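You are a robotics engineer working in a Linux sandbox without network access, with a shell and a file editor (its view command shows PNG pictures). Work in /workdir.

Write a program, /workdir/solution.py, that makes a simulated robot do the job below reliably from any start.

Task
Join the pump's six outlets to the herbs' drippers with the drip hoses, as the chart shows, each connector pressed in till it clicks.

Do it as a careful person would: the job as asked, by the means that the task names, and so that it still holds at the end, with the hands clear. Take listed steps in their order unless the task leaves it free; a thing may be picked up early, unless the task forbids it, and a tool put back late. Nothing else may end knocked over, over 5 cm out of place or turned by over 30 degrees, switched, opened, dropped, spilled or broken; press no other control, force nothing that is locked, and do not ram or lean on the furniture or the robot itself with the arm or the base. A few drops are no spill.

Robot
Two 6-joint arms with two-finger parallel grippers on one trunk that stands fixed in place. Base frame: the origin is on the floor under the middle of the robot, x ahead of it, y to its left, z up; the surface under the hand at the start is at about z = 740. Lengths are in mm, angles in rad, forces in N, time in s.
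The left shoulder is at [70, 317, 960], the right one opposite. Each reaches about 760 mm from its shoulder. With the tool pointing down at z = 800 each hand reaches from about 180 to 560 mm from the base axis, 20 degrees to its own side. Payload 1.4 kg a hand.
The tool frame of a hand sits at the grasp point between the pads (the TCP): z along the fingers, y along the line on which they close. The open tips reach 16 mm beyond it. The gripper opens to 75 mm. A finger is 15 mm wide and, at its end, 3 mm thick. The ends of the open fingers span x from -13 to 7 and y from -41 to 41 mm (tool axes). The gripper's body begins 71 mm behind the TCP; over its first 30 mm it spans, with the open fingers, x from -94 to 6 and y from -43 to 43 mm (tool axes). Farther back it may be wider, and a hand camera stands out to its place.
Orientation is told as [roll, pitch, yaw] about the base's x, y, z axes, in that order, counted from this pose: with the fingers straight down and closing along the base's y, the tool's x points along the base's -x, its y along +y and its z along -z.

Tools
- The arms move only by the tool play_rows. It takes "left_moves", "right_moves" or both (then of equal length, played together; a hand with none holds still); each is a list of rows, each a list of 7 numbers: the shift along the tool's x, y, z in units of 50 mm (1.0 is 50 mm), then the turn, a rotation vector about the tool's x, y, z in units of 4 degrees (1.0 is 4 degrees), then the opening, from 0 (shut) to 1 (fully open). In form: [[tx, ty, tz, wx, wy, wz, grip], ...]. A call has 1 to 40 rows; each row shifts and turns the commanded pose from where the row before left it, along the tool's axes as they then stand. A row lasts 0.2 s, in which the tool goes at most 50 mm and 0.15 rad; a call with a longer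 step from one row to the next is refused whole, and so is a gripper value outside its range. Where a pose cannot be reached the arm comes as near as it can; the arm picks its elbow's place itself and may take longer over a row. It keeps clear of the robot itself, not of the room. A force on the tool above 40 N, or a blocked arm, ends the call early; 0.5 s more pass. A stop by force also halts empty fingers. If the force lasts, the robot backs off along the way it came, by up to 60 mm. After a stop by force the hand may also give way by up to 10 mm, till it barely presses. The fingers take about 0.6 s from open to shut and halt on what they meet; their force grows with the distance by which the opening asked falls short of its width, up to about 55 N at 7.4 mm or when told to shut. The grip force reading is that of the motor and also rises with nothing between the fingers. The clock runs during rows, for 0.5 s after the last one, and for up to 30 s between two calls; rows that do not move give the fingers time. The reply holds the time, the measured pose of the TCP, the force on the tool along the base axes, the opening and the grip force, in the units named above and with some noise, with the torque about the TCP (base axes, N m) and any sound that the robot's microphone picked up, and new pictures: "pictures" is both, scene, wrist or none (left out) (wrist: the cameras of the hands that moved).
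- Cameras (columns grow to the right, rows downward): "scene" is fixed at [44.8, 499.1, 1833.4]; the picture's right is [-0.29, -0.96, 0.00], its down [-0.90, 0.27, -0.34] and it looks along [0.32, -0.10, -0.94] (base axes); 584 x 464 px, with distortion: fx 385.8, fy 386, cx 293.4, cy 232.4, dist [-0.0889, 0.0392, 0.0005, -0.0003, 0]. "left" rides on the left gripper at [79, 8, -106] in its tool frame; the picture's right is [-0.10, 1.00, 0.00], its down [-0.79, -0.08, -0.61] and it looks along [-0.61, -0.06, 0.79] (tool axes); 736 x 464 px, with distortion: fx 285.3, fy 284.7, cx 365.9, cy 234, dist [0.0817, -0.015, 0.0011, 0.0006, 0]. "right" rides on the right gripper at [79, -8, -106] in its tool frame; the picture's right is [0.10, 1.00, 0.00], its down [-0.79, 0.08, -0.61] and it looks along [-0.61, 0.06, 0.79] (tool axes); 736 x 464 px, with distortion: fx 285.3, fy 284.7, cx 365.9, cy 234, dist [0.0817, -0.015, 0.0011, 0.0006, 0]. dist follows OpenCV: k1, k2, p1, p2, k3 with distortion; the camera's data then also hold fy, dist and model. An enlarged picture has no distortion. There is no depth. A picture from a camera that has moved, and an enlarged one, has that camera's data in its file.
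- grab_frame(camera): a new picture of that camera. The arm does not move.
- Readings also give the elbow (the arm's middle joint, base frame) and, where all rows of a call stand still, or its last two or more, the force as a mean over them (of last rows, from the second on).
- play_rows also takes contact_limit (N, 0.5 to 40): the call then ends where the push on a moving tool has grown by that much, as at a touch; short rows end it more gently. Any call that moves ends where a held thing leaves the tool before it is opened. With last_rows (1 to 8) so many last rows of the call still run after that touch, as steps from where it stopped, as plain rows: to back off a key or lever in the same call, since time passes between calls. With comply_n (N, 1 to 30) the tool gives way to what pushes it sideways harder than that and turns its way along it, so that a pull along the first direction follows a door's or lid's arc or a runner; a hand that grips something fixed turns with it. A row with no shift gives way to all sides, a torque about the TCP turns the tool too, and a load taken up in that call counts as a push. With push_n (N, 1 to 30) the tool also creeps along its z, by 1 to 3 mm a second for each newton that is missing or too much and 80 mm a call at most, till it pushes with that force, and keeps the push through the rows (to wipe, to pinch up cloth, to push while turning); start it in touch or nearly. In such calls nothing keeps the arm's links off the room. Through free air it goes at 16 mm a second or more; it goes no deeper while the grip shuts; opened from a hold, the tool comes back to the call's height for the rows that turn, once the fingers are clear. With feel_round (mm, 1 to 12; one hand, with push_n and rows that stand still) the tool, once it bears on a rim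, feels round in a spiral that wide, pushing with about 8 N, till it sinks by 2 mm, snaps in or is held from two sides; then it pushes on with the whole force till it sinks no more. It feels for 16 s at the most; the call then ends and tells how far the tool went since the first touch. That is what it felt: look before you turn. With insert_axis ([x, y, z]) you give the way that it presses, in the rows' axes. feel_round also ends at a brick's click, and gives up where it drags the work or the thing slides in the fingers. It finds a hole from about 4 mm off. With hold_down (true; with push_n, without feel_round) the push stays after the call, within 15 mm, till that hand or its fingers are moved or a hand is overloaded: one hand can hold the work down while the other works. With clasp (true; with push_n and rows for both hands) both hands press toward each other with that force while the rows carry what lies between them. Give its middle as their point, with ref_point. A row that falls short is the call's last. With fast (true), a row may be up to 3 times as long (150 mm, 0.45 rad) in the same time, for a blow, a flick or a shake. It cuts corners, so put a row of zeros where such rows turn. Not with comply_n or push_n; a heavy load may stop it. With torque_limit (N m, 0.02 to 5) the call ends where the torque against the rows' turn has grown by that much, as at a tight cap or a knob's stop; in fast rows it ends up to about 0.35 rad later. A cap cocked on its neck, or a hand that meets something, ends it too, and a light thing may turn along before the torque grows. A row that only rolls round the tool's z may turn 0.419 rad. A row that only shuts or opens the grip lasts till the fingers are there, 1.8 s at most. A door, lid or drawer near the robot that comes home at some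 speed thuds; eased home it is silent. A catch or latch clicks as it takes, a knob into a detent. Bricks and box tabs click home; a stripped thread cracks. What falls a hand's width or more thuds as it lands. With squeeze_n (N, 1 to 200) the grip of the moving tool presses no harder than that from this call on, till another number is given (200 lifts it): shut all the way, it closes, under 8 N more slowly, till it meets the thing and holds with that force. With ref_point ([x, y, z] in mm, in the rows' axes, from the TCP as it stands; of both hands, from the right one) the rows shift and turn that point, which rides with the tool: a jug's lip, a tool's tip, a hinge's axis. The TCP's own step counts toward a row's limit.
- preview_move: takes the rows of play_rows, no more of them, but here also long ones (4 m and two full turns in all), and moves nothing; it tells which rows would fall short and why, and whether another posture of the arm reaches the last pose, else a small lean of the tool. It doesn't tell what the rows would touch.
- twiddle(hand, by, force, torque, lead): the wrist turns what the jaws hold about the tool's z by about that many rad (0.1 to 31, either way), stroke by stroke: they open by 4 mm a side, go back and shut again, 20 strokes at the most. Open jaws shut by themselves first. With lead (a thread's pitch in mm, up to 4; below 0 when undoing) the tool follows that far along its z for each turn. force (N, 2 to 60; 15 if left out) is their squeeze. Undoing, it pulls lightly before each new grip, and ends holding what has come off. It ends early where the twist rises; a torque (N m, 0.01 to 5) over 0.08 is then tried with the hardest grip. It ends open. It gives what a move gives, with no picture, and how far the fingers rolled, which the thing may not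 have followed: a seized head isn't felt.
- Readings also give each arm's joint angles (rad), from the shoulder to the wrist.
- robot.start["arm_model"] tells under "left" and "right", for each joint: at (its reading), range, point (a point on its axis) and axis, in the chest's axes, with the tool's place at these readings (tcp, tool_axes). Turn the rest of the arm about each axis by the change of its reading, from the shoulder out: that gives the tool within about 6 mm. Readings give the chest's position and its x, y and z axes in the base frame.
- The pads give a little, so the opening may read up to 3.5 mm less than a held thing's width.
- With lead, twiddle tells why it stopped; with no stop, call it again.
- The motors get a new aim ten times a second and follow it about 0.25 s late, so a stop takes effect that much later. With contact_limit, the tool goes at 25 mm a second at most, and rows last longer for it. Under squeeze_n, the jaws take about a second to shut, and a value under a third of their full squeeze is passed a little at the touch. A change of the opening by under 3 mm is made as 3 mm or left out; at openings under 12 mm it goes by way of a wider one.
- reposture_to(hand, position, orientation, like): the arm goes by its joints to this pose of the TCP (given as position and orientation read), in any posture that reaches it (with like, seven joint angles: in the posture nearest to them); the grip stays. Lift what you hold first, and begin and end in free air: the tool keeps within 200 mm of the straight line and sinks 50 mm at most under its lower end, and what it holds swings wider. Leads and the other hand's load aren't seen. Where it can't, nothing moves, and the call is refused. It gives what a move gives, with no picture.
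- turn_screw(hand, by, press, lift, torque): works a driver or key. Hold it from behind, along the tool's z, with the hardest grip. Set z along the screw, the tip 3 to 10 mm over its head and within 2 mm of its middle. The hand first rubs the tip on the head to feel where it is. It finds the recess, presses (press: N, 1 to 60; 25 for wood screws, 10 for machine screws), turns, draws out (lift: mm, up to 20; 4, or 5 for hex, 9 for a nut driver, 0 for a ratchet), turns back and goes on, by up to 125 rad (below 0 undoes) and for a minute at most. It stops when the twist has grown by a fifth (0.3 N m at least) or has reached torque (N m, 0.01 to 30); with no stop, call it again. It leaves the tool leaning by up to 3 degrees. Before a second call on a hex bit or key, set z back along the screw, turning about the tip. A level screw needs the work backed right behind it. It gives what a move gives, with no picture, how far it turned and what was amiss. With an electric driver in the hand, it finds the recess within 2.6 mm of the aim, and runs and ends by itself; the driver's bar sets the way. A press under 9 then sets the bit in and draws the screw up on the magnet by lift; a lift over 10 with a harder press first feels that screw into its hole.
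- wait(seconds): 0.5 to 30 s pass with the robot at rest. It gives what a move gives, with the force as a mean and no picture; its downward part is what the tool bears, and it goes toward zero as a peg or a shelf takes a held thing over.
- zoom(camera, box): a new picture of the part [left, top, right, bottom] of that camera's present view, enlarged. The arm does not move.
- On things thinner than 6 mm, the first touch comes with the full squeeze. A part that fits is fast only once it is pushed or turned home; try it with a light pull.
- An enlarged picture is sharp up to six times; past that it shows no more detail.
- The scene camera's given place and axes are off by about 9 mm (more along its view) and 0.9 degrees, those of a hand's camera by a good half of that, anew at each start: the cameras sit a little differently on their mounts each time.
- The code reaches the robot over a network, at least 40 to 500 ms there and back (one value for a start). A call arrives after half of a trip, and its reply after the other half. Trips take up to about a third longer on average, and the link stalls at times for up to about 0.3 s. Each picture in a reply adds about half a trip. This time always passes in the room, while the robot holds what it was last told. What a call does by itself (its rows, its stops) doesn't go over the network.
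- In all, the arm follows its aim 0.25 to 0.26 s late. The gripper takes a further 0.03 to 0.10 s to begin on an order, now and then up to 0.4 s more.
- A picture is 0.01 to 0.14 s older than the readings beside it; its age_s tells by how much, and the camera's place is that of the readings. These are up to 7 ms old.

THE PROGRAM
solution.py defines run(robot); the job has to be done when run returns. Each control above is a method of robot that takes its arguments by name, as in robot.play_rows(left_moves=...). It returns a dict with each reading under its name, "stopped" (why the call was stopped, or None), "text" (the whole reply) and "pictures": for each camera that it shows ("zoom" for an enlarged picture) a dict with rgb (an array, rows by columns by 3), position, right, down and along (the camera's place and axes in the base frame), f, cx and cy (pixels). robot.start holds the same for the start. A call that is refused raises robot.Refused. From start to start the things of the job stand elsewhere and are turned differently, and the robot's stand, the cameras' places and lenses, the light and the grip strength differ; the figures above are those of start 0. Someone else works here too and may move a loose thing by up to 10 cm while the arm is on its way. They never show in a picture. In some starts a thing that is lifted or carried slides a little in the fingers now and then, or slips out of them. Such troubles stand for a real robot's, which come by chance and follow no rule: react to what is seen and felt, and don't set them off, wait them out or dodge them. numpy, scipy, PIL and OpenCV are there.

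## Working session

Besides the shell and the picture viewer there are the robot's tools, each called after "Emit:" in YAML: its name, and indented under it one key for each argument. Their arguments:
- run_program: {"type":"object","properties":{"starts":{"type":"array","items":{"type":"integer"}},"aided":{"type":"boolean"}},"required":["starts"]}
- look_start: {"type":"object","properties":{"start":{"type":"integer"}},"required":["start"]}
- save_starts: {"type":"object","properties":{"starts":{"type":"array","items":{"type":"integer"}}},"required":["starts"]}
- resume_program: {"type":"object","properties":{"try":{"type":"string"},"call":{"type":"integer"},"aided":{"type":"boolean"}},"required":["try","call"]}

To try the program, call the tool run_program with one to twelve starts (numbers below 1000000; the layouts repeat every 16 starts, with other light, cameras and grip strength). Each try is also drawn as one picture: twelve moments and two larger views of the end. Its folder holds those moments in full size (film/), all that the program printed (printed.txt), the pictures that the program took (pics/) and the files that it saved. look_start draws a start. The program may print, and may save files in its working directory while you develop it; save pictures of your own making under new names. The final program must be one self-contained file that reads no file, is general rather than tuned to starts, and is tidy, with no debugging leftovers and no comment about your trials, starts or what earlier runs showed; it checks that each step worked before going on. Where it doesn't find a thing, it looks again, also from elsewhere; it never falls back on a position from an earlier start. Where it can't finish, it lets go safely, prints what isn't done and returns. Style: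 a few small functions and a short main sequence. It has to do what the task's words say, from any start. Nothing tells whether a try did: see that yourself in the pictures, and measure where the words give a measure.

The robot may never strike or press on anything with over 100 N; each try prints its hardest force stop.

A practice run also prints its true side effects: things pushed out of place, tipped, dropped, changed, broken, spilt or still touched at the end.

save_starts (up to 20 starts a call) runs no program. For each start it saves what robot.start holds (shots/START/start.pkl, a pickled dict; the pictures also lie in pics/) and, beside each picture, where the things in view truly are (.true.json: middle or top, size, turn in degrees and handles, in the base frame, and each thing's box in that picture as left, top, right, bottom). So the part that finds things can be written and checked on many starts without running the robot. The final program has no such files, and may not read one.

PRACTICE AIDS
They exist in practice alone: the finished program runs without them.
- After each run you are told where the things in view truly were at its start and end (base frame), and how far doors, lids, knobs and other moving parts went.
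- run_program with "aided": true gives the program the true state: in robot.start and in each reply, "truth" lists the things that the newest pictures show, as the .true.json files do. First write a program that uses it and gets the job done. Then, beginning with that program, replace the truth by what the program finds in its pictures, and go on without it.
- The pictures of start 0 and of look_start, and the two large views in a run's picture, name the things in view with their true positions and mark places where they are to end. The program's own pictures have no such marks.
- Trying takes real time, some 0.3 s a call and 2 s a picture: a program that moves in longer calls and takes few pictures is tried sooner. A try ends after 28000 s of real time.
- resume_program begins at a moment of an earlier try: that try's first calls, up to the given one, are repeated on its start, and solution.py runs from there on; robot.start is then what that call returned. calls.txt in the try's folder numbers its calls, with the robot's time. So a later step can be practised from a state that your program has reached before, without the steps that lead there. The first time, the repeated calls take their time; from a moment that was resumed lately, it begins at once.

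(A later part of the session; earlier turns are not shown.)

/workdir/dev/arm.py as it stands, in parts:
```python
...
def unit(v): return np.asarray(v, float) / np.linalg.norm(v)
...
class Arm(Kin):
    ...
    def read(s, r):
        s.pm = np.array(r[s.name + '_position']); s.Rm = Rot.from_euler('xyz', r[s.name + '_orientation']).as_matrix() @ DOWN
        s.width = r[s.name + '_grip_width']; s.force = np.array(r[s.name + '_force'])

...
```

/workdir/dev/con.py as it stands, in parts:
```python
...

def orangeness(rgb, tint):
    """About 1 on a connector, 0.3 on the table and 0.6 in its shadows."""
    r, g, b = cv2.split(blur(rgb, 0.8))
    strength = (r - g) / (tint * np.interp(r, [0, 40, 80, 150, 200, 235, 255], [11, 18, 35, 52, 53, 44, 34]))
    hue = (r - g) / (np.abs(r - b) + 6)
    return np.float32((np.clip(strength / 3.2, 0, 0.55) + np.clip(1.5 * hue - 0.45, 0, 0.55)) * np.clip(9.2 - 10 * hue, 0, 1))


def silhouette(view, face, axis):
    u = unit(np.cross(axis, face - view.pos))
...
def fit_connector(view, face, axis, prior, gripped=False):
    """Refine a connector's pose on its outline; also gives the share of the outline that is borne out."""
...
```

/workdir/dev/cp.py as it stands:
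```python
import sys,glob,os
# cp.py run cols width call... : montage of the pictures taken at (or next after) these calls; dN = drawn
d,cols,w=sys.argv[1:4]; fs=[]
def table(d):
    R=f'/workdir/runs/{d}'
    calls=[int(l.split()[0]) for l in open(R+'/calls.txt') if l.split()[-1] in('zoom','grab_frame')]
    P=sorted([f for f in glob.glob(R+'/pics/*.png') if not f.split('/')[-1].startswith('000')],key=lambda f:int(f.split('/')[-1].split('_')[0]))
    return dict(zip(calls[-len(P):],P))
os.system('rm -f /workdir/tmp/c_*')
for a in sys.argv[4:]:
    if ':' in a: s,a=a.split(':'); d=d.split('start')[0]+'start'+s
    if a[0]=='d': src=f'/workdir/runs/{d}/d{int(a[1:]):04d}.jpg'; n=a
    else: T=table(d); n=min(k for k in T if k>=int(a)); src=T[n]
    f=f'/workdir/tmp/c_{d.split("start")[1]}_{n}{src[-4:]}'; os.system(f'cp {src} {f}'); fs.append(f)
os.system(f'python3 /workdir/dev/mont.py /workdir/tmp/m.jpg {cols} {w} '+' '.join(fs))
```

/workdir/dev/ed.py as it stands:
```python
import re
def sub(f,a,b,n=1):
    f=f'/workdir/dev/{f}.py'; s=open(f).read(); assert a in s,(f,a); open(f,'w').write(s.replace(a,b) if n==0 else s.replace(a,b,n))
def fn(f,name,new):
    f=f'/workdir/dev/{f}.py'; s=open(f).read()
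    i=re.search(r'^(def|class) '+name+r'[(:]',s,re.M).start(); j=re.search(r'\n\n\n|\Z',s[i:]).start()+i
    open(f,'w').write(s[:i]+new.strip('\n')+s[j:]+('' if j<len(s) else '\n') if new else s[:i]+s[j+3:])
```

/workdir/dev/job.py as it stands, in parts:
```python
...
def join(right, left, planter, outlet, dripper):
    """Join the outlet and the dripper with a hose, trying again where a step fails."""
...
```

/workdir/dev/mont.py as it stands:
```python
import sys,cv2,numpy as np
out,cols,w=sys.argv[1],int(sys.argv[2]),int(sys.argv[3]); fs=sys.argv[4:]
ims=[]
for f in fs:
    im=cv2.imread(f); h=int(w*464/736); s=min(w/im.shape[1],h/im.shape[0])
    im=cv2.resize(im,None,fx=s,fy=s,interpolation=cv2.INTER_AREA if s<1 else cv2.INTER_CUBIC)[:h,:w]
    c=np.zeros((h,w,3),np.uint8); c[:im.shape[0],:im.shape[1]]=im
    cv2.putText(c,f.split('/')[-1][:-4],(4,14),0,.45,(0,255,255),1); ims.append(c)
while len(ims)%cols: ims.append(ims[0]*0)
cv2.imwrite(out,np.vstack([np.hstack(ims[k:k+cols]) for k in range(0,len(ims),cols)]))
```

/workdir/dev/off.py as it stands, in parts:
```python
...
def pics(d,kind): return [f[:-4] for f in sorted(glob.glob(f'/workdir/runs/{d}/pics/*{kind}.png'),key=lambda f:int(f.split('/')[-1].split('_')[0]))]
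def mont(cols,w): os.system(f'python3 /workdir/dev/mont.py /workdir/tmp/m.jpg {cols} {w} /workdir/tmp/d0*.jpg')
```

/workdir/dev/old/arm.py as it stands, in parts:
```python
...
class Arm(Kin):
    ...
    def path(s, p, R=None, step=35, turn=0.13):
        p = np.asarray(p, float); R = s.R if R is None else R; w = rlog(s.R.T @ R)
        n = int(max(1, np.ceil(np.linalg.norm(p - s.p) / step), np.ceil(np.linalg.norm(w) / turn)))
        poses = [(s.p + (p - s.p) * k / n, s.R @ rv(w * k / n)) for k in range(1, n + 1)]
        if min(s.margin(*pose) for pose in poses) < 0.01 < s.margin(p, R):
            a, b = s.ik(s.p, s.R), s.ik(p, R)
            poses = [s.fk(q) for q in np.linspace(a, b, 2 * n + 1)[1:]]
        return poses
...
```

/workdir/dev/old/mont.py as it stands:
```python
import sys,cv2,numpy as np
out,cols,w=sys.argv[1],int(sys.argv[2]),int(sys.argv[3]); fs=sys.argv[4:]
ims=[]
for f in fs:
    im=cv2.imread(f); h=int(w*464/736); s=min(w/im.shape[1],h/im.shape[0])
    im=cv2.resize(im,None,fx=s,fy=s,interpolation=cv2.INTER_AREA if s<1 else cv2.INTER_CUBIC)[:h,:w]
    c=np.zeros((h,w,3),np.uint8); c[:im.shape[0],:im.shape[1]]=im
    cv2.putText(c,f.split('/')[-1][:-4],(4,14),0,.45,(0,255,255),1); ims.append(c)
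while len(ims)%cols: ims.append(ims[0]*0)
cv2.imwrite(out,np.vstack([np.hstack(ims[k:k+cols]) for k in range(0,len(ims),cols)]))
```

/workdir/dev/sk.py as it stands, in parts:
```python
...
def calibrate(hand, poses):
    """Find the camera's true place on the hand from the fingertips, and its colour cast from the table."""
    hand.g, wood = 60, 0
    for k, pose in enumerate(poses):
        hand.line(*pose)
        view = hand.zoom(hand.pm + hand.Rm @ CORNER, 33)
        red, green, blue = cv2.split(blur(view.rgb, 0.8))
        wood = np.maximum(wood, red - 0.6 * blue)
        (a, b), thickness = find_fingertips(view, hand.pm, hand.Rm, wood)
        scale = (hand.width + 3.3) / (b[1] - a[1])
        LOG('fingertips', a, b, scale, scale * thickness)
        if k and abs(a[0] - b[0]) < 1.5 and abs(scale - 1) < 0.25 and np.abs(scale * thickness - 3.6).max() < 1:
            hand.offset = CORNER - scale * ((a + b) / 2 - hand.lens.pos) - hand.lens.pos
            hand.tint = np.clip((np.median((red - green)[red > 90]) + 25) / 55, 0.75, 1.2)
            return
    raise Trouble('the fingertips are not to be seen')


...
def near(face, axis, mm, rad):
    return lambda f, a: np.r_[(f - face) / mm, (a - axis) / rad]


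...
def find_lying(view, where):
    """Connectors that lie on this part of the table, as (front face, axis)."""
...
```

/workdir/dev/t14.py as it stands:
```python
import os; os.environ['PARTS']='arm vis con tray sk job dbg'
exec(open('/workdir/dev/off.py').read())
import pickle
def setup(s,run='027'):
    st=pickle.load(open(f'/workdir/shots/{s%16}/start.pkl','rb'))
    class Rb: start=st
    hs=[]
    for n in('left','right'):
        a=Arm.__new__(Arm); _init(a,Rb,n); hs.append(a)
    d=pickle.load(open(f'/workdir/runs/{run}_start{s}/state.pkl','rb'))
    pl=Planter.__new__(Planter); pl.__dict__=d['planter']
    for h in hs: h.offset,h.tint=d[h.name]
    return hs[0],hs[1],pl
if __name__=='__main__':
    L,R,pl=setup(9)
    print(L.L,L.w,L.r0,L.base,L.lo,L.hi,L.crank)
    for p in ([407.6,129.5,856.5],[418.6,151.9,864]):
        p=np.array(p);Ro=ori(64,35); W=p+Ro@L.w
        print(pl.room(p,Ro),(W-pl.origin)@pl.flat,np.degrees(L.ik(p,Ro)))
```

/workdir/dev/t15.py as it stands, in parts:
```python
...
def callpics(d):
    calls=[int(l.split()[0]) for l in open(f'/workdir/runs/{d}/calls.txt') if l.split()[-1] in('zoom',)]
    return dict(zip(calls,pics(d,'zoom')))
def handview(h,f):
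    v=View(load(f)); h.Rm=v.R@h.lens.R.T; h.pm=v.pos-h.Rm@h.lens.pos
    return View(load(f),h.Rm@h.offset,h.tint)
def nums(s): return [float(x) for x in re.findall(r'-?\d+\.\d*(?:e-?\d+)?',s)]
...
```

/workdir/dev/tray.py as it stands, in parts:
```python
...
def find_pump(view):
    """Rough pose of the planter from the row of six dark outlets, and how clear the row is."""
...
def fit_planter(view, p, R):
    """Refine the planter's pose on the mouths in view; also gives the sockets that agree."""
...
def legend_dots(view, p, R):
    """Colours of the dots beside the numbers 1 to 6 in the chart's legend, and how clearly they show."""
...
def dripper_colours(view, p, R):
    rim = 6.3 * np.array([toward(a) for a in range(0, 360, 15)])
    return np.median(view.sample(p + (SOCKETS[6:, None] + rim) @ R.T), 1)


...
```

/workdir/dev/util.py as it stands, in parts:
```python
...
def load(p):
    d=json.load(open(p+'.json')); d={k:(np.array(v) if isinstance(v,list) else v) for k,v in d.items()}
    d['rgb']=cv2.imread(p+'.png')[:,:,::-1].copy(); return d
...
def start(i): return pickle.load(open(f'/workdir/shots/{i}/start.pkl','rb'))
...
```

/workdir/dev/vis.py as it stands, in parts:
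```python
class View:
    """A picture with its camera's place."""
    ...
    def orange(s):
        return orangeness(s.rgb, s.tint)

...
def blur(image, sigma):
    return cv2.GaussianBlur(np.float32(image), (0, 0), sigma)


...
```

View /workdir/tmp/m.jpg

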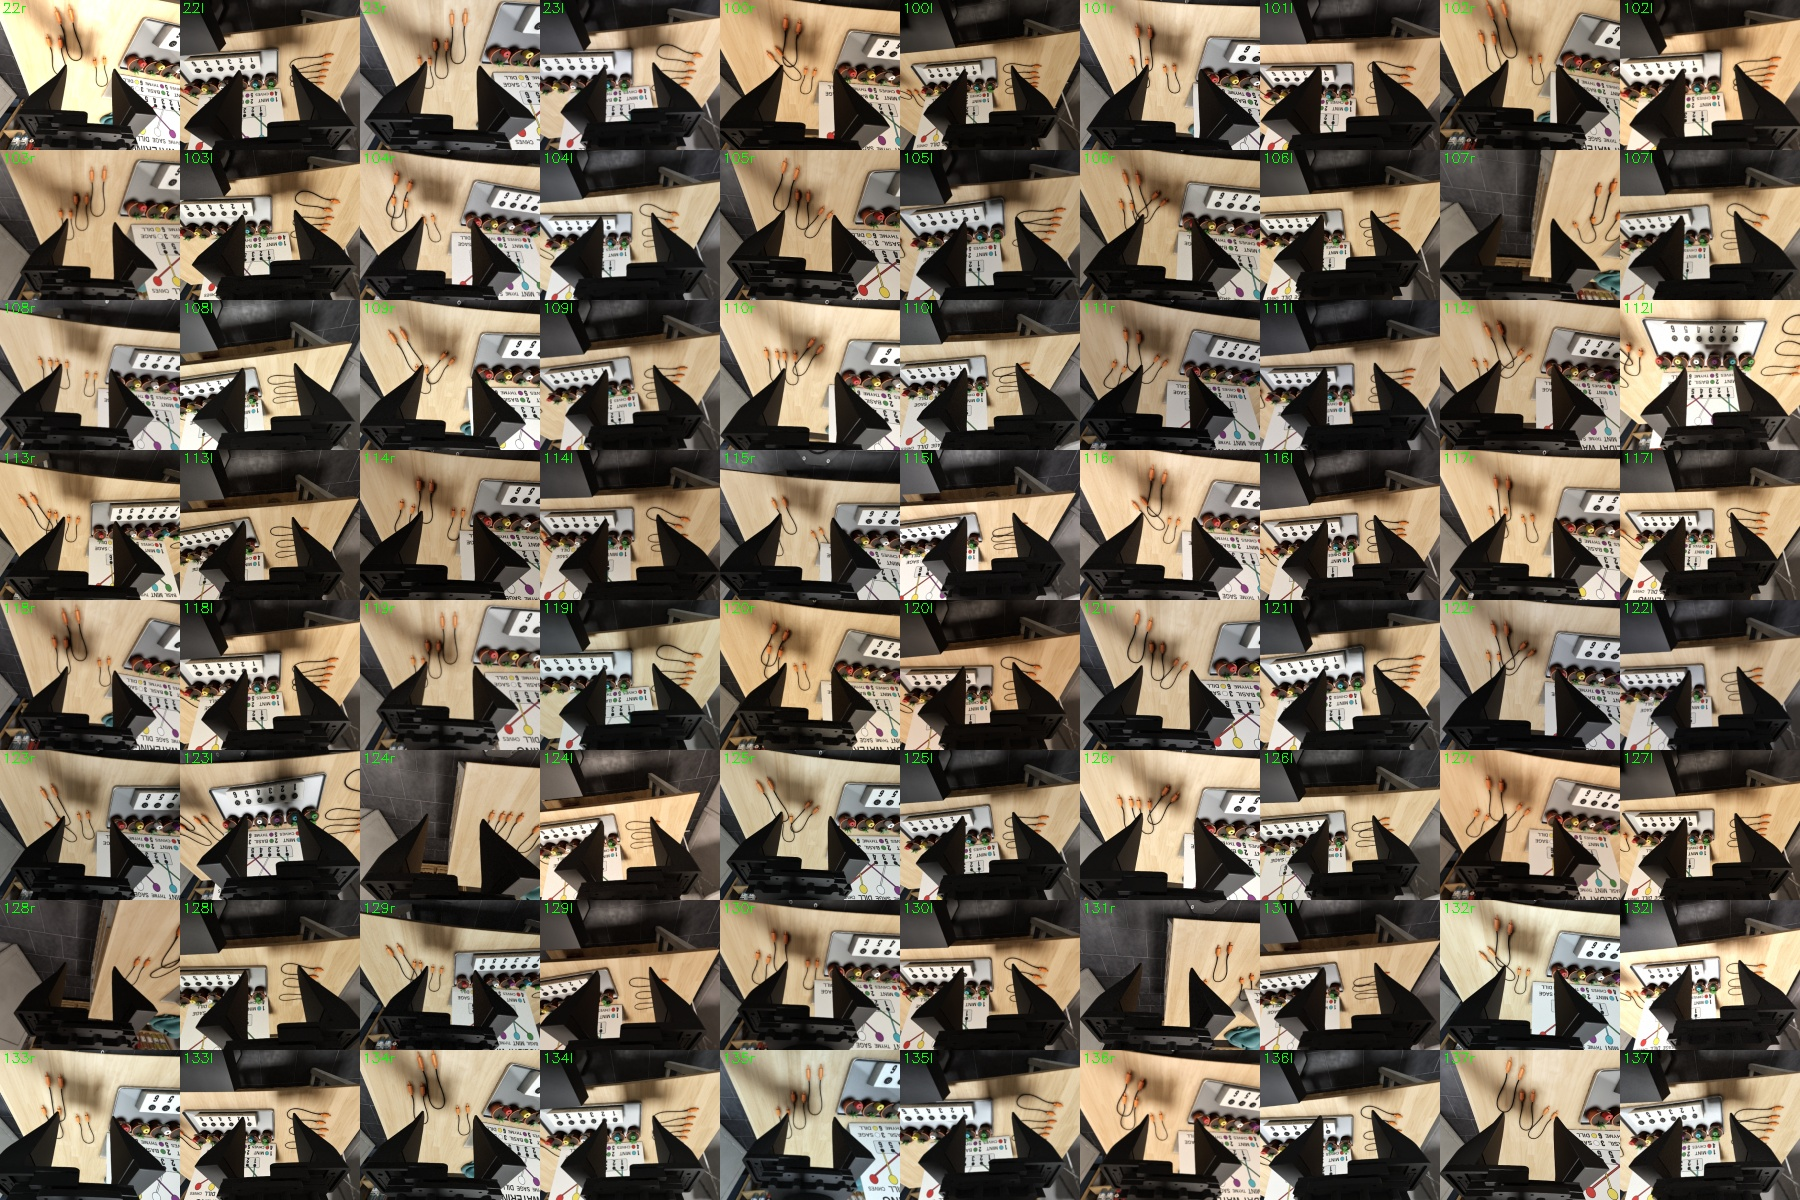

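```bash
cd /workdir && cat dev/off.py; cat > dev/t27.py <<'E'
exec(open('/workdir/dev/t15.py').read())
import json
rows=[]
for s in [22,23]+list(range(100,138))+list(range(16)):
    st=pickle.load(open(f'/workdir/shots/{s}/start.pkl','rb'))
    for c in ('right','left'):
        v=View(st['pictures'][c]); T=json.load(open(f'/workdir/shots/{s}/pics/000_{c}.true.json'))
        r,g,b=cv2.split(blur(v.rgb,.8)); m=(r>90)&(r<248)&(r-b>18)&(g-b>0.4*(r-b))&(r>=g)
        m=cv2.erode(np.uint8(m),np.ones((9,9)))>0
        tab=np.median(v.rgb[m],0); v.tint=np.clip((np.median((r-g)[m])+25)/55,.75,1.2)
        cs=find_lying(v,lambda P:P[1]<110 and P[0]>190 or P[1]>690)
        if not cs: continue
        mk=sum(cv2.erode(silhouette(v,*k),np.ones((5,5))) for k in cs)>0
        con=np.median(v.rgb[mk],0) if mk.any() else np.zeros(3)
        rows.append([s,c=='left',tab[0],np.median((g/(r+.1))[m]),np.median((b/(r+.1))[m]),con[0],con[1]/con[0],con[2]/con[0],v.tint,np.percentile(v.orange[m],99),np.percentile(v.orange[mk],10),len(cs)])
A=np.array(rows); print(np.percentile(A,[0,5,50,95,100],axis=0)); print(np.corrcoef(A[:,2:8].T))
print(A[np.argsort(A[:,3])][np.r_[0:6,-6:0]]); print(A[np.argsort(A[:,4])][np.r_[0:4,-4:0]]); print(A[np.argsort(A[:,10])][:6])
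E
python3 -W ignore dev/t27.py
```

```text
import glob,json,time,os,sys
sys.path.insert(0,'/workdir/dev'); os.chdir('/workdir/tmp')
def run(r): pass
for f in os.environ.get('PARTS','arm vis con tray sk dbg').split(): exec(open(f'/workdir/dev/{f}.py').read())
from util import load,save,start
for f in glob.glob('/workdir/tmp/d0*.jpg'): os.remove(f)
LOG=print
def pics(d,kind): return [f[:-4] for f in sorted(glob.glob(f'/workdir/runs/{d}/pics/*{kind}.png'),key=lambda f:int(f.split('/')[-1].split('_')[0]))]
def mont(cols,w): os.system(f'python3 /workdir/dev/mont.py /workdir/tmp/m.jpg {cols} {w} /workdir/tmp/d0*.jpg')
[[  0.     0.   154.     0.81   0.59  60.     0.2    0.13   0.75   0.29   0.53   1.  ]
 [  2.5    0.   184.     0.84   0.63 125.5    0.46   0.2    0.75   0.33   0.7    3.5 ]
 [109.     0.   213.     0.87   0.7  199.     0.56   0.28   0.93   0.43   0.88   6.  ]
 [134.5    1.   231.5    0.93   0.78 225.     0.63   0.35   1.09   0.53   0.93  10.5 ]
 [137.     1.   238.     0.95   0.86 252.     0.66   0.38   1.19   0.71   1.02  13.  ]]
[[ 1.    0.04 -0.02  0.39  0.12  0.15]
 [ 0.04  1.    0.93  0.12  0.47  0.49]
 [-0.02  0.93  1.    0.19  0.48  0.5 ]
 [ 0.39  0.12  0.19  1.    0.76  0.63]
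 [ 0.12  0.47  0.48  0.76  1.    0.9 ]
 [ 0.15  0.49  0.5   0.63  0.9   1.  ]]
[[120.     1.   207.     0.81   0.6  190.     0.49   0.21   1.19   0.48   0.92   4.  ]
 [132.     1.   184.     0.81   0.62 206.     0.56   0.29   1.1    0.5    0.72  10.  ]
 [102.     1.   229.     0.82   0.59 220.     0.51   0.23   1.19   0.48   0.94   6.  ]
 [127.     0.   219.     0.83   0.63 206.     0.54   0.28   1.16   0.52   0.92   6.  ]
 [100.     0.   220.     0.83   0.63 194.     0.53   0.28   1.12   0.47   0.92   6.  ]
 [129.     1.   215.     0.84   0.64  60.     0.2    0.13   1.08   0.43   0.63  13.  ]
 [133.     0.   231.     0.93   0.78 209.     0.61   0.34   0.75   0.31   0.81   6.  ]
 [119.     1.   202.     0.93   0.75 187.     0.59   0.28   0.75   0.34   0.81   7.  ]
 [ 13.     0.   198.     0.93   0.75 189.     0.61   0.33   0.75   0.32   0.78   5.  ]
 [ 22.     0.   193.     0.94   0.86 252.     0.64   0.33   0.75   0.66   0.68   5.  ]
 [132.     0.   226.     0.95   0.81 192.     0.62   0.38   0.75   0.33   0.78   6.  ]
 [135.     0.   199.     0.95   0.81 199.     0.64   0.37   0.75   0.71   0.81   6.  ]]
[[102.     1.   229.     0.82   0.59 220.     0.51   0.23   1.19   0.48   0.94   6.  ]
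 [120.     1.   207.     0.81   0.6  190.     0.49   0.21   1.19   0.48   0.92   4.  ]
 [132.     1.   184.     0.81   0.62 206.     0.56   0.29   1.1    0.5    0.72  10.  ]
 [100.     0.   220.     0.83   0.63 194.     0.53   0.28   1.12   0.47   0.92   6.  ]
 [ 15.     0.   183.     0.92   0.81 247.     0.58   0.3    0.75   0.64   0.73   5.  ]
 [132.     0.   226.     0.95   0.81 192.     0.62   0.38   0.75   0.33   0.78   6.  ]
 [124.     1.   171.     0.9    0.81 116.     0.41   0.13   0.76   0.6    0.93   4.  ]
 [ 22.     0.   193.     0.94   0.86 252.     0.64   0.33   0.75   0.66   0.68   5.  ]]
[[  4.     1.   213.     0.92   0.78 203.     0.59   0.29   0.75   0.35   0.53   5.  ]
 [113.     1.   206.     0.86   0.66  89.5    0.28   0.15   0.98   0.39   0.55   9.  ]
 [ 15.     1.   205.     0.93   0.73 175.     0.52   0.24   0.75   0.34   0.6    9.  ]
 [129.     1.   215.     0.84   0.64  60.     0.2    0.13   1.08   0.43   0.63  13.  ]
 [ 22.     0.   193.     0.94   0.86 252.     0.64   0.33   0.75   0.66   0.68   5.  ]
 [128.     1.   208.     0.87   0.66 120.     0.45   0.2    0.93   0.38   0.69  10.  ]]
```

```bash
cd /workdir && cat > dev/t28.py <<'E'
exec(open('/workdir/dev/t15.py').read())
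def new_orange(rgb, gain):
    r, g, b = cv2.split(blur(rgb * gain, 0.8))
    r = r + np.clip((r - 243) / 8, 0, 1) * np.clip(3.1 * g - 2.7 * b - r, 0, 2.5 * (240 - g).clip(0))
    strength = (r - g) / np.interp(r, [0, 40, 80, 150, 200, 235, 255], [10, 17, 33, 48, 49, 42, 38])
    hue = (r - g) / (np.abs(r - b) + 6)
    return np.float32((np.clip(strength / 3.2, 0, 0.55) + np.clip(1.5 * hue - 0.45, 0, 0.55)) * np.clip(9.2 - 10 * hue, 0, 1))
def bal(rgb):
    c=blur(rgb,.8); w=c[(c[...,0]>90)&(c[...,0]<250)]
    return np.clip([1,.86,.68]/np.median(w/w[:,:1],0),.85,1.15)
os.chdir('/workdir/tmp'); fs=[]
if __name__=='x':
 for s in (16,20,22,24,25,26,27,29,30,31,18):
    L,R,pl=setup(s,'039'); d=f'039_start{s}'; cp=callpics(d); lines=open(f'/workdir/runs/{d}/log.txt',errors='ignore').read().split('\n')
    cal=[int(re.match(r'\[(\d+)',l)[1]) for l in lines if 'fingertips' in l]; G={}
    for n in cal: p=load(cp[n]); G['left' if p['position'][1]>300 else 'right']=bal(np.float32(p['rgb']))
    hand=None; S={'left':[],'right':[]}
    for l in lines:
        m=re.match(r'\[(\d+)\] (L|R) t',l)
        if m: hand=L if m[2]=='L' else R
        m=re.match(r'\[(\d+)\] fit',l)
        if m and nums(l)[-1]>.4 and len(S[hand.name])<24:
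            x=nums(l); v=handview(hand,cp[int(m[1])]); f,a=np.array(x[:3]),unit(x[3:6]); o=fit_connector(v,f,a,near(f,a,3,.1))
            v.__dict__['orange']=new_orange(v.rgb,G[hand.name]); n=fit_connector(v,f,a,near(f,a,3,.1)); S[hand.name].append([o[2],n[2],np.linalg.norm(o[0]-n[0])])
    for h in S: print(s,h,G[h],np.mean(S[h],0),np.min(S[h],0)[:2])
    for n in {22:(110,470,421,511),27:(117,126),16:(243,),24:(150,)}.get(s,()):
        v=handview(R,cp[n]); o=new_orange(v.rgb,G['right']); cv2.imwrite(f'o_{s}_{n}.jpg',np.uint8(np.dstack([255*(o>.8),np.clip(o*230,0,255),255*(o>.72)]))); fs.append(f'/workdir/tmp/o_{s}_{n}.jpg')
 os.system('python3 /workdir/dev/mont.py /workdir/tmp/m.jpg 4 400 '+' '.join(fs))
E
python3 -W ignore dev/t28.py
```

```text
16 left [1.   1.01 1.09] [0.82 0.82 0.07] [0.71 0.72]
16 right [1.   0.98 0.98] [0.93 0.94 0.12] [0.81 0.82]
20 left [1.   1.07 1.15] [0.84 0.84 0.11] [0.83 0.83]
20 right [1.   1.01 1.02] [0.92 0.91 0.12] [0.82 0.69]
22 left [1.   1.06 1.15] [0.82 0.82 0.09] [0.79 0.79]
22 right [1.   1.1  1.15] [0.87 0.88 0.47] [0.45 0.39]
24 left [1.   1.   1.05] [0.81 0.81 0.06] [0.71 0.72]
24 right [1.   0.97 0.94] [0.91 0.91 0.31] [0.62 0.63]
25 left [1.   1.06 1.13] [0.79 0.79 0.13] [0.69 0.68]
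25 right [1.   0.98 0.99] [0.91 0.91 0.16] [0.82 0.83]
26 left [1.   1.01 1.08] [0.82 0.81 0.07] [0.71 0.7 ]
26 right [1.   1.03 1.05] [0.9  0.9  0.07] [0.81 0.8 ]
27 left [1.   0.99 1.01] [0.84 0.84 0.06] [0.8 0.8]
27 right [1.   1.04 1.1 ] [0.94 0.94 0.09] [0.91 0.9 ]
29 left [1.   1.01 1.06] [0.76 0.76 0.08] [0.66 0.66]
29 right [1.   1.01 1.04] [0.89 0.89 0.06] [0.56 0.56]
30 left [1.   0.97 0.95] [0.81 0.81 0.09] [0.7 0.7]
30 right [1.   0.95 0.9 ] [0.92 0.92 0.14] [0.85 0.85]
31 left [1.   1.02 1.05] [0.81 0.81 0.07] [0.45 0.45]
31 right [1.   0.99 0.99] [0.9  0.9  0.09] [0.75 0.73]
18 left [1.   1.03 1.1 ] [0.82 0.82 0.07] [0.74 0.73]
18 right [1.   0.94 0.92] [0.91 0.92 0.57] [0.72 0.83]
```

View /workdir/tmp/m.jpg

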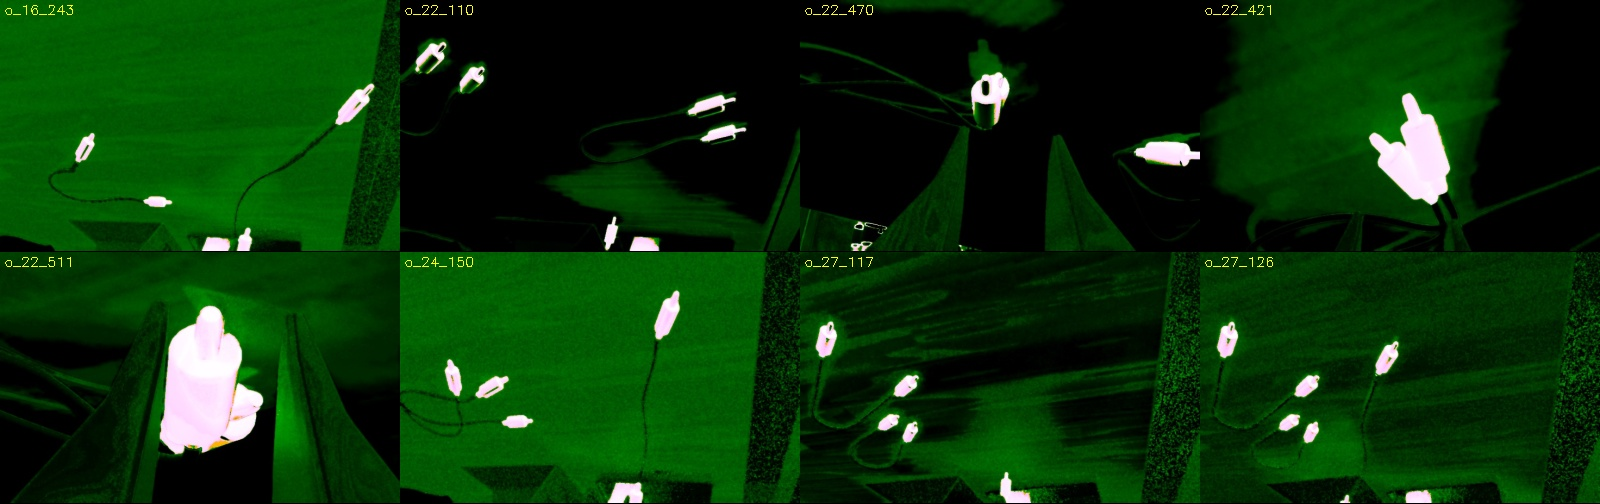

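```bash
cd /workdir && python3 - <<'E'
import sys; sys.path.insert(0,'dev')
from ed import *
sub('t28',"blur(rgb * gain, 0.8)","blur(rgb, 0.8)")
sub('t28',"np.interp(r, [0, 40, 80, 150, 200, 235, 255], [10, 17, 33, 48, 49, 42, 38])","(gain*np.interp(r, [0, 40, 80, 150, 200, 235, 255], [11, 18, 35, 52, 53, 44, 38]))")
sub('t28',"np.clip((r - 243) / 8, 0, 1) * np.clip(3.1 * g - 2.7 * b - r, 0, 2.5 * (240 - g).clip(0))","np.clip((r - 245) / 7, 0, 1) * np.clip((242 - g) / 12, 0, 1) * np.maximum(3.1 * g - 2.6 * b - r, 0)")
sub('t28',"""    c=blur(rgb,.8); w=c[(c[...,0]>90)&(c[...,0]<250)]
    return np.clip([1,.86,.68]/np.median(w/w[:,:1],0),.85,1.15)""","""    r,g,b=cv2.split(blur(rgb,.8))
    return np.clip((np.median((r-g)[(r>90)&(r<252)&(g>.68*r)])+25)/55,.75,1.2)""")
sub('t28',"print(s,h,G[h],","print(s,h,G[h],(L if h=='left' else R).tint,")
E
python3 -W ignore dev/t28.py; python3 - <<'E'
exec(open('/workdir/dev/t15.py').read())
cp=callpics('039_start22'); a=load(cp[470])['rgb']; print(a[215,305:365:4]); a=load(cp[110])['rgb']; print(a[335,270:400:10])
E
```

```text
16 left 0.940597 0.9414405 [0.82 0.82 0.02] [0.71 0.71]
16 right 0.92084825 0.92535764 [0.93 0.93 0.04] [0.81 0.8 ]
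20 left 1.0624288 1.0635254 [0.84 0.84 0.  ] [0.83 0.83]
20 right 0.95839065 0.96184886 [0.92 0.92 0.02] [0.82 0.82]
22 left 0.9876039 0.99030393 [0.82 0.82 0.04] [0.79 0.79]
22 right 1.1786863 0.75 [0.87 0.9  0.45] [0.45 0.45]
24 left 0.9126745 0.9140528 [0.81 0.81 0.03] [0.71 0.71]
24 right 0.92977947 0.93692046 [0.91 0.91 0.11] [0.62 0.62]
25 left 1.01272 1.0169935 [0.79 0.8  0.06] [0.69 0.68]
25 right 0.8444891 0.8473647 [0.91 0.91 0.03] [0.82 0.82]
26 left 0.9561003 0.9569303 [0.82 0.82 0.01] [0.71 0.71]
26 right 1.0640963 1.0685711 [0.9  0.9  0.02] [0.81 0.81]
27 left 0.8686956 0.8698925 [0.84 0.84 0.03] [0.8  0.79]
27 right 1.0603096 0.9980963 [0.94 0.94 0.06] [0.91 0.9 ]
29 left 0.9190729 0.9200079 [0.76 0.76 0.02] [0.66 0.66]
29 right 0.9614169 0.9631448 [0.89 0.89 0.02] [0.56 0.56]
30 left 0.8224712 0.82443184 [0.81 0.81 0.03] [0.7 0.7]
30 right 0.79527116 0.80566627 [0.92 0.92 0.04] [0.85 0.85]
31 left 0.9653584 0.96539235 [0.81 0.81 0.04] [0.45 0.45]
31 right 0.9432613 0.94738716 [0.9  0.9  0.05] [0.75 0.75]
18 left 1.0143509 1.0155529 [0.82 0.82 0.02] [0.74 0.74]
18 right 0.7949011 0.8034665 [0.91 0.9  0.15] [0.72 0.7 ]
[[255 241 183]
 [255 235 177]
 [255 234 175]
 [255 239 176]
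 [255 209 108]
 [254 208  99]
 [255 214 102]
 [255 219 106]
 [255 221 110]
 [255 226 117]
 [255 224 115]
 [255 219 109]
 [255 210 101]
 [254 200  95]
 [254 193  96]]
[[255 217 158]
 [255 211 155]
 [253 205 149]
 [244 198 143]
 [238 189 134]
 [230 182 130]
 [226 178 126]
 [216 169 119]
 [213 166 117]
 [206 161 113]
 [204 158 112]
 [195 150 104]
 [188 143  99]]
```

View /workdir/tmp/m.jpg

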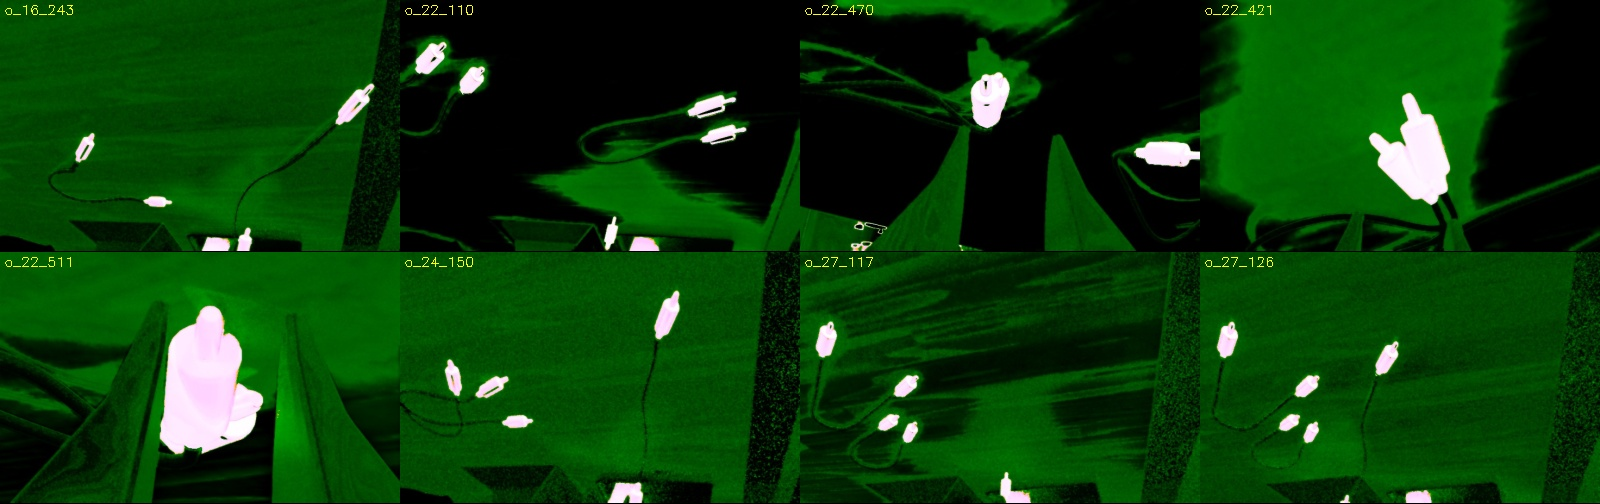

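```bash
cd /workdir && python3 - <<'E'
import sys; sys.path.insert(0,'dev')
from ed import *
fn('con','orangeness','''
def orangeness(rgb, tint):
    """About 1 on a connector, 0.3 on the table and 0.6 in its shadows. Overexposed red is reckoned from green and blue."""
    r, g, b = cv2.split(blur(rgb, 0.8))
    r += np.clip((r - 245) / 7, 0, 1) * np.clip((242 - g) / 12, 0, 1) * np.maximum(3.1 * g - 2.6 * b - r, 0)
    strength = (r - g) / (tint * np.interp(r, [0, 40, 80, 150, 200, 235, 255], [11, 18, 35, 52, 53, 44, 38]))
    hue = (r - g) / (np.abs(r - b) + 6)
    return np.float32((np.clip(strength / 3.2, 0, 0.55) + np.clip(1.5 * hue - 0.45, 0, 0.55)) * np.clip(9.2 - 10 * hue, 0, 1))
''')
sub('sk',"[red > 90]","[(red > 90) & (red < 252) & (green > 0.68 * red)]")
E
cat > dev/t29.py <<'E'
exec(open('/workdir/dev/t15.py').read())
P=pics('039_start23','left'); print(P); os.chdir('/workdir/tmp')
v=View(load(P[2])); p,R,_=fit_planter(v,*find_pump(v)[1:]); col=dripper_colours(v,p,R); print(col)
w=View(load(P[3])); print(legend_dots(w,p,R)); ch,pts=w.dbg; im=np.uint8(ch[:,:,::-1]).copy()
for i,j in pts: cv2.circle(im,(int(j),int(i)),12,(0,0,255),1)
cv2.imwrite('k1.jpg',im)
os.system(f'python3 /workdir/dev/cp.py 039_start30 3 600 1008 1023 26:1041 26:1048 18:827 18:835')
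os.system(f'python3 /workdir/dev/mont.py m.jpg 3 600 {P[2]}.png {P[3]}.png k1.jpg c_*')
E
python3 dev/t29.py; sed -n '/^\[1036\]/,/^\[1048\]/p' runs/039_start26/log.txt | grep -av truth | sed 's/array//g; s/  */ /g' | cut -c1-210;  sed -n '/^\[823\]/,/^\[835\]/p' runs/039_start18/log.txt | grep -av truth | sed 's/array//g; s/  */ /g' | cut -c1-210
```

```text
['/workdir/runs/039_start23/pics/000_left', '/workdir/runs/039_start23/pics/011_left', '/workdir/runs/039_start23/pics/014_left', '/workdir/runs/039_start23/pics/016_left', '/workdir/runs/039_start23/pics/018_left', '/workdir/runs/039_start23/pics/021_left', '/workdir/runs/039_start23/pics/023_left', '/workdir/runs/039_start23/pics/025_left', '/workdir/runs/039_start23/pics/028_left', '/workdir/runs/039_start23/pics/030_left', '/workdir/runs/039_start23/pics/032_left', '/workdir/runs/039_start23/pics/035_left']
[[101.61 171.41  98.95]
 [112.54 204.9  220.97]
 [ 53.75  23.64  46.83]
 [132.07 125.43 121.07]
 [246.69 230.31 123.7 ]
 [214.11  75.35  71.39]]
(np.float32(0.38799798), array([[ 66.69, 123.26,  67.58],
       [213.21, 210.21, 211.16],
       [210.71, 184.33, 149.08],
       [111.85,  52.12, 106.79],
       [206.94, 184.95,  86.06],
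       [215.5 , 191.37, 158.61]], dtype=float32))
[1036] L t 1618.9 8 cmd [390.4 662.7 940. ] err [ 9.6 2.5 -7. ] [-0.1 -0.3 -0.6] F [-2.8 -5.1 -1.9] w 0.0 
[1037] lying (([489.27, 789.09, 748.62]), ([0.01, 1. , 0.01])) 0.0
[1037] lying (([532.64, 790.47, 745. ]), ([ 0.03, 1. , -0.02])) 0.32915255
[1038] L t 1622.1 7 cmd [489.2 776.1 827.6] err [10.5 2.5 -5.8] [-0. -0.4 -0.5] F [ 1.3 2.8 -1.4] w 28.1 
[1039] fit [489.64 789.16 750.49] [0. 1. 0.02] moved [0.38 0.08 1.87] 0.87
[1040] L t 1623.6 2 cmd [489.6 776.2 777.3] err [12.2 3.1 -3.7] [ 0.1 -0.9 -0.8] F [-2.5 -2.2 1.9] w 28.1 
[1041] fit [484.29 788.33 750.38] [-0.03 1. 0.01] moved [-5.36 -0.84 -0.11] 0.79
[1042] L t 1625.4 3 cmd [484.6 775.4 764.3] err [16. 4.5 3.1] [ 0.7 -1.8 -0.8] F [1.6 1.2 5.5] w 28.1 
[1043] L t 1627.3 6 cmd [484.6 775.4 764.3] err [16.8 5. 3. ] [ 0.7 -1.9 -0.8] F [-2.8 -3.3 4.9] w 28.1 
[1044] L t 1629.3 6 cmd [476.2 772.9 762.8] err [20.2 6.9 3.8] [ 1.3 -2.7 -0.7] F [3. 2.1 5. ] w 27.8 
[1045] L t 1631.2 6 cmd [470.3 770.7 761.6] err [23.5 8.9 5.2] [ 1.8 -3.4 -0.6] F [3.7 2.8 4. ] w 27.8 
[1046] L t 1632.4 1 cmd [470.3 770.7 759. ] err [22.9 8.7 6.7] [ 1.7 -3.4 -0.7] F [-2. -5.5 6.4] w 27.8 
[1046] clasp waist (([-1.15, 14.36, 13.65]), ([-0.86, 0.07, 0.51]))
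[1047] L t 1633.8 2 cmd [470.3 770.7 759. ] err [15.2 7.4 2.1] [ 0.8 -1.7 -0.3] F [ 0.1 -0.5 5.9] w 0.0 
[1047] TROUBLE the left hand missed the waist of a connector advance>fetch>lift_any>pick_waist>clasp
[823] L t 1228.0 7 cmd [ 363.3 677.4 1020. ] err [ 5.8 0.6 -0.8] [ 0.4 -0.6 -0.4] F [-2.6 -3.2 -2.3] w 0.0 
[824] lying (([465.26, 783.62, 759.71]), ([-0.25, 0.97, -0. ])) 0.0013122804
[824] lying (([519.8 , 804.37, 761.05]), ([-0.06, 1. , 0.01])) 0.0
[825] L t 1231.2 9 cmd [468.5 771.1 838.8] err [ 6.1 0.4 -3.6] [ 0.2 0.1 -0.7] F [-0.1 0.4 -1.2] w 28.1 
[826] fit [466.89 780.67 753.76] [-0.29 0.95 0.08] moved [ 1.63 -2.95 -5.95] 0.88
[827] L t 1233.0 2 cmd [470.6 768.3 779.8] err [10.4 5.1 3.2] [ 1. -1. -0.3] F [ 3.4 4.8 -0.3] w 28.1 
[828] fit [464.85 775.83 753.26] [-0.29 0.96 0.07] moved [-2.05 -4.84 -0.5 ] 0.88
[829] L t 1234.8 3 cmd [468.6 763.5 766.5] err [9.2 4.8 2.9] [ 0.7 -0.9 -0.4] F [-4.9 -3.7 2.8] w 28.1 
[830] L t 1236.8 6 cmd [468.6 763.5 766.5] err [9.1 4.8 2.9] [ 0.7 -0.8 -0.3] F [-2.2 -2.6 2.6] w 28.1 
[831] L t 1238.8 6 cmd [464. 761. 765.1] err [10.3 5.7 3.9] [ 1. -1. -0.3] F [3.5 3.8 4.3] w 28.1 
[832] L t 1240.8 6 cmd [461.1 759.4 763.8] err [11.7 7.5 5.4] [ 1.3 -1.4 -0.1] F [-1.6 -2.6 1.6] w 28.1 
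[833] L t 1241.7 1 cmd [461.1 759.4 761.2] err [11.5 7.3 7.1] [ 1.3 -1.4 -0.1] F [0.3 0.5 5.9] w 28.1 
[833] clasp waist (([-4.94, 10.17, 15.55]), ([-0.94, 0.02, 0.33]))
[834] L t 1243.0 2 cmd [461.1 759.4 761.2] err [8.7 5.4 3. ] [ 0.9 -0.8 -0.5] F [2. 2.1 4. ] w 0.0 
[834] TROUBLE the left hand missed the waist of a connector advance>fetch>lift_any>pick_waist>clasp
```

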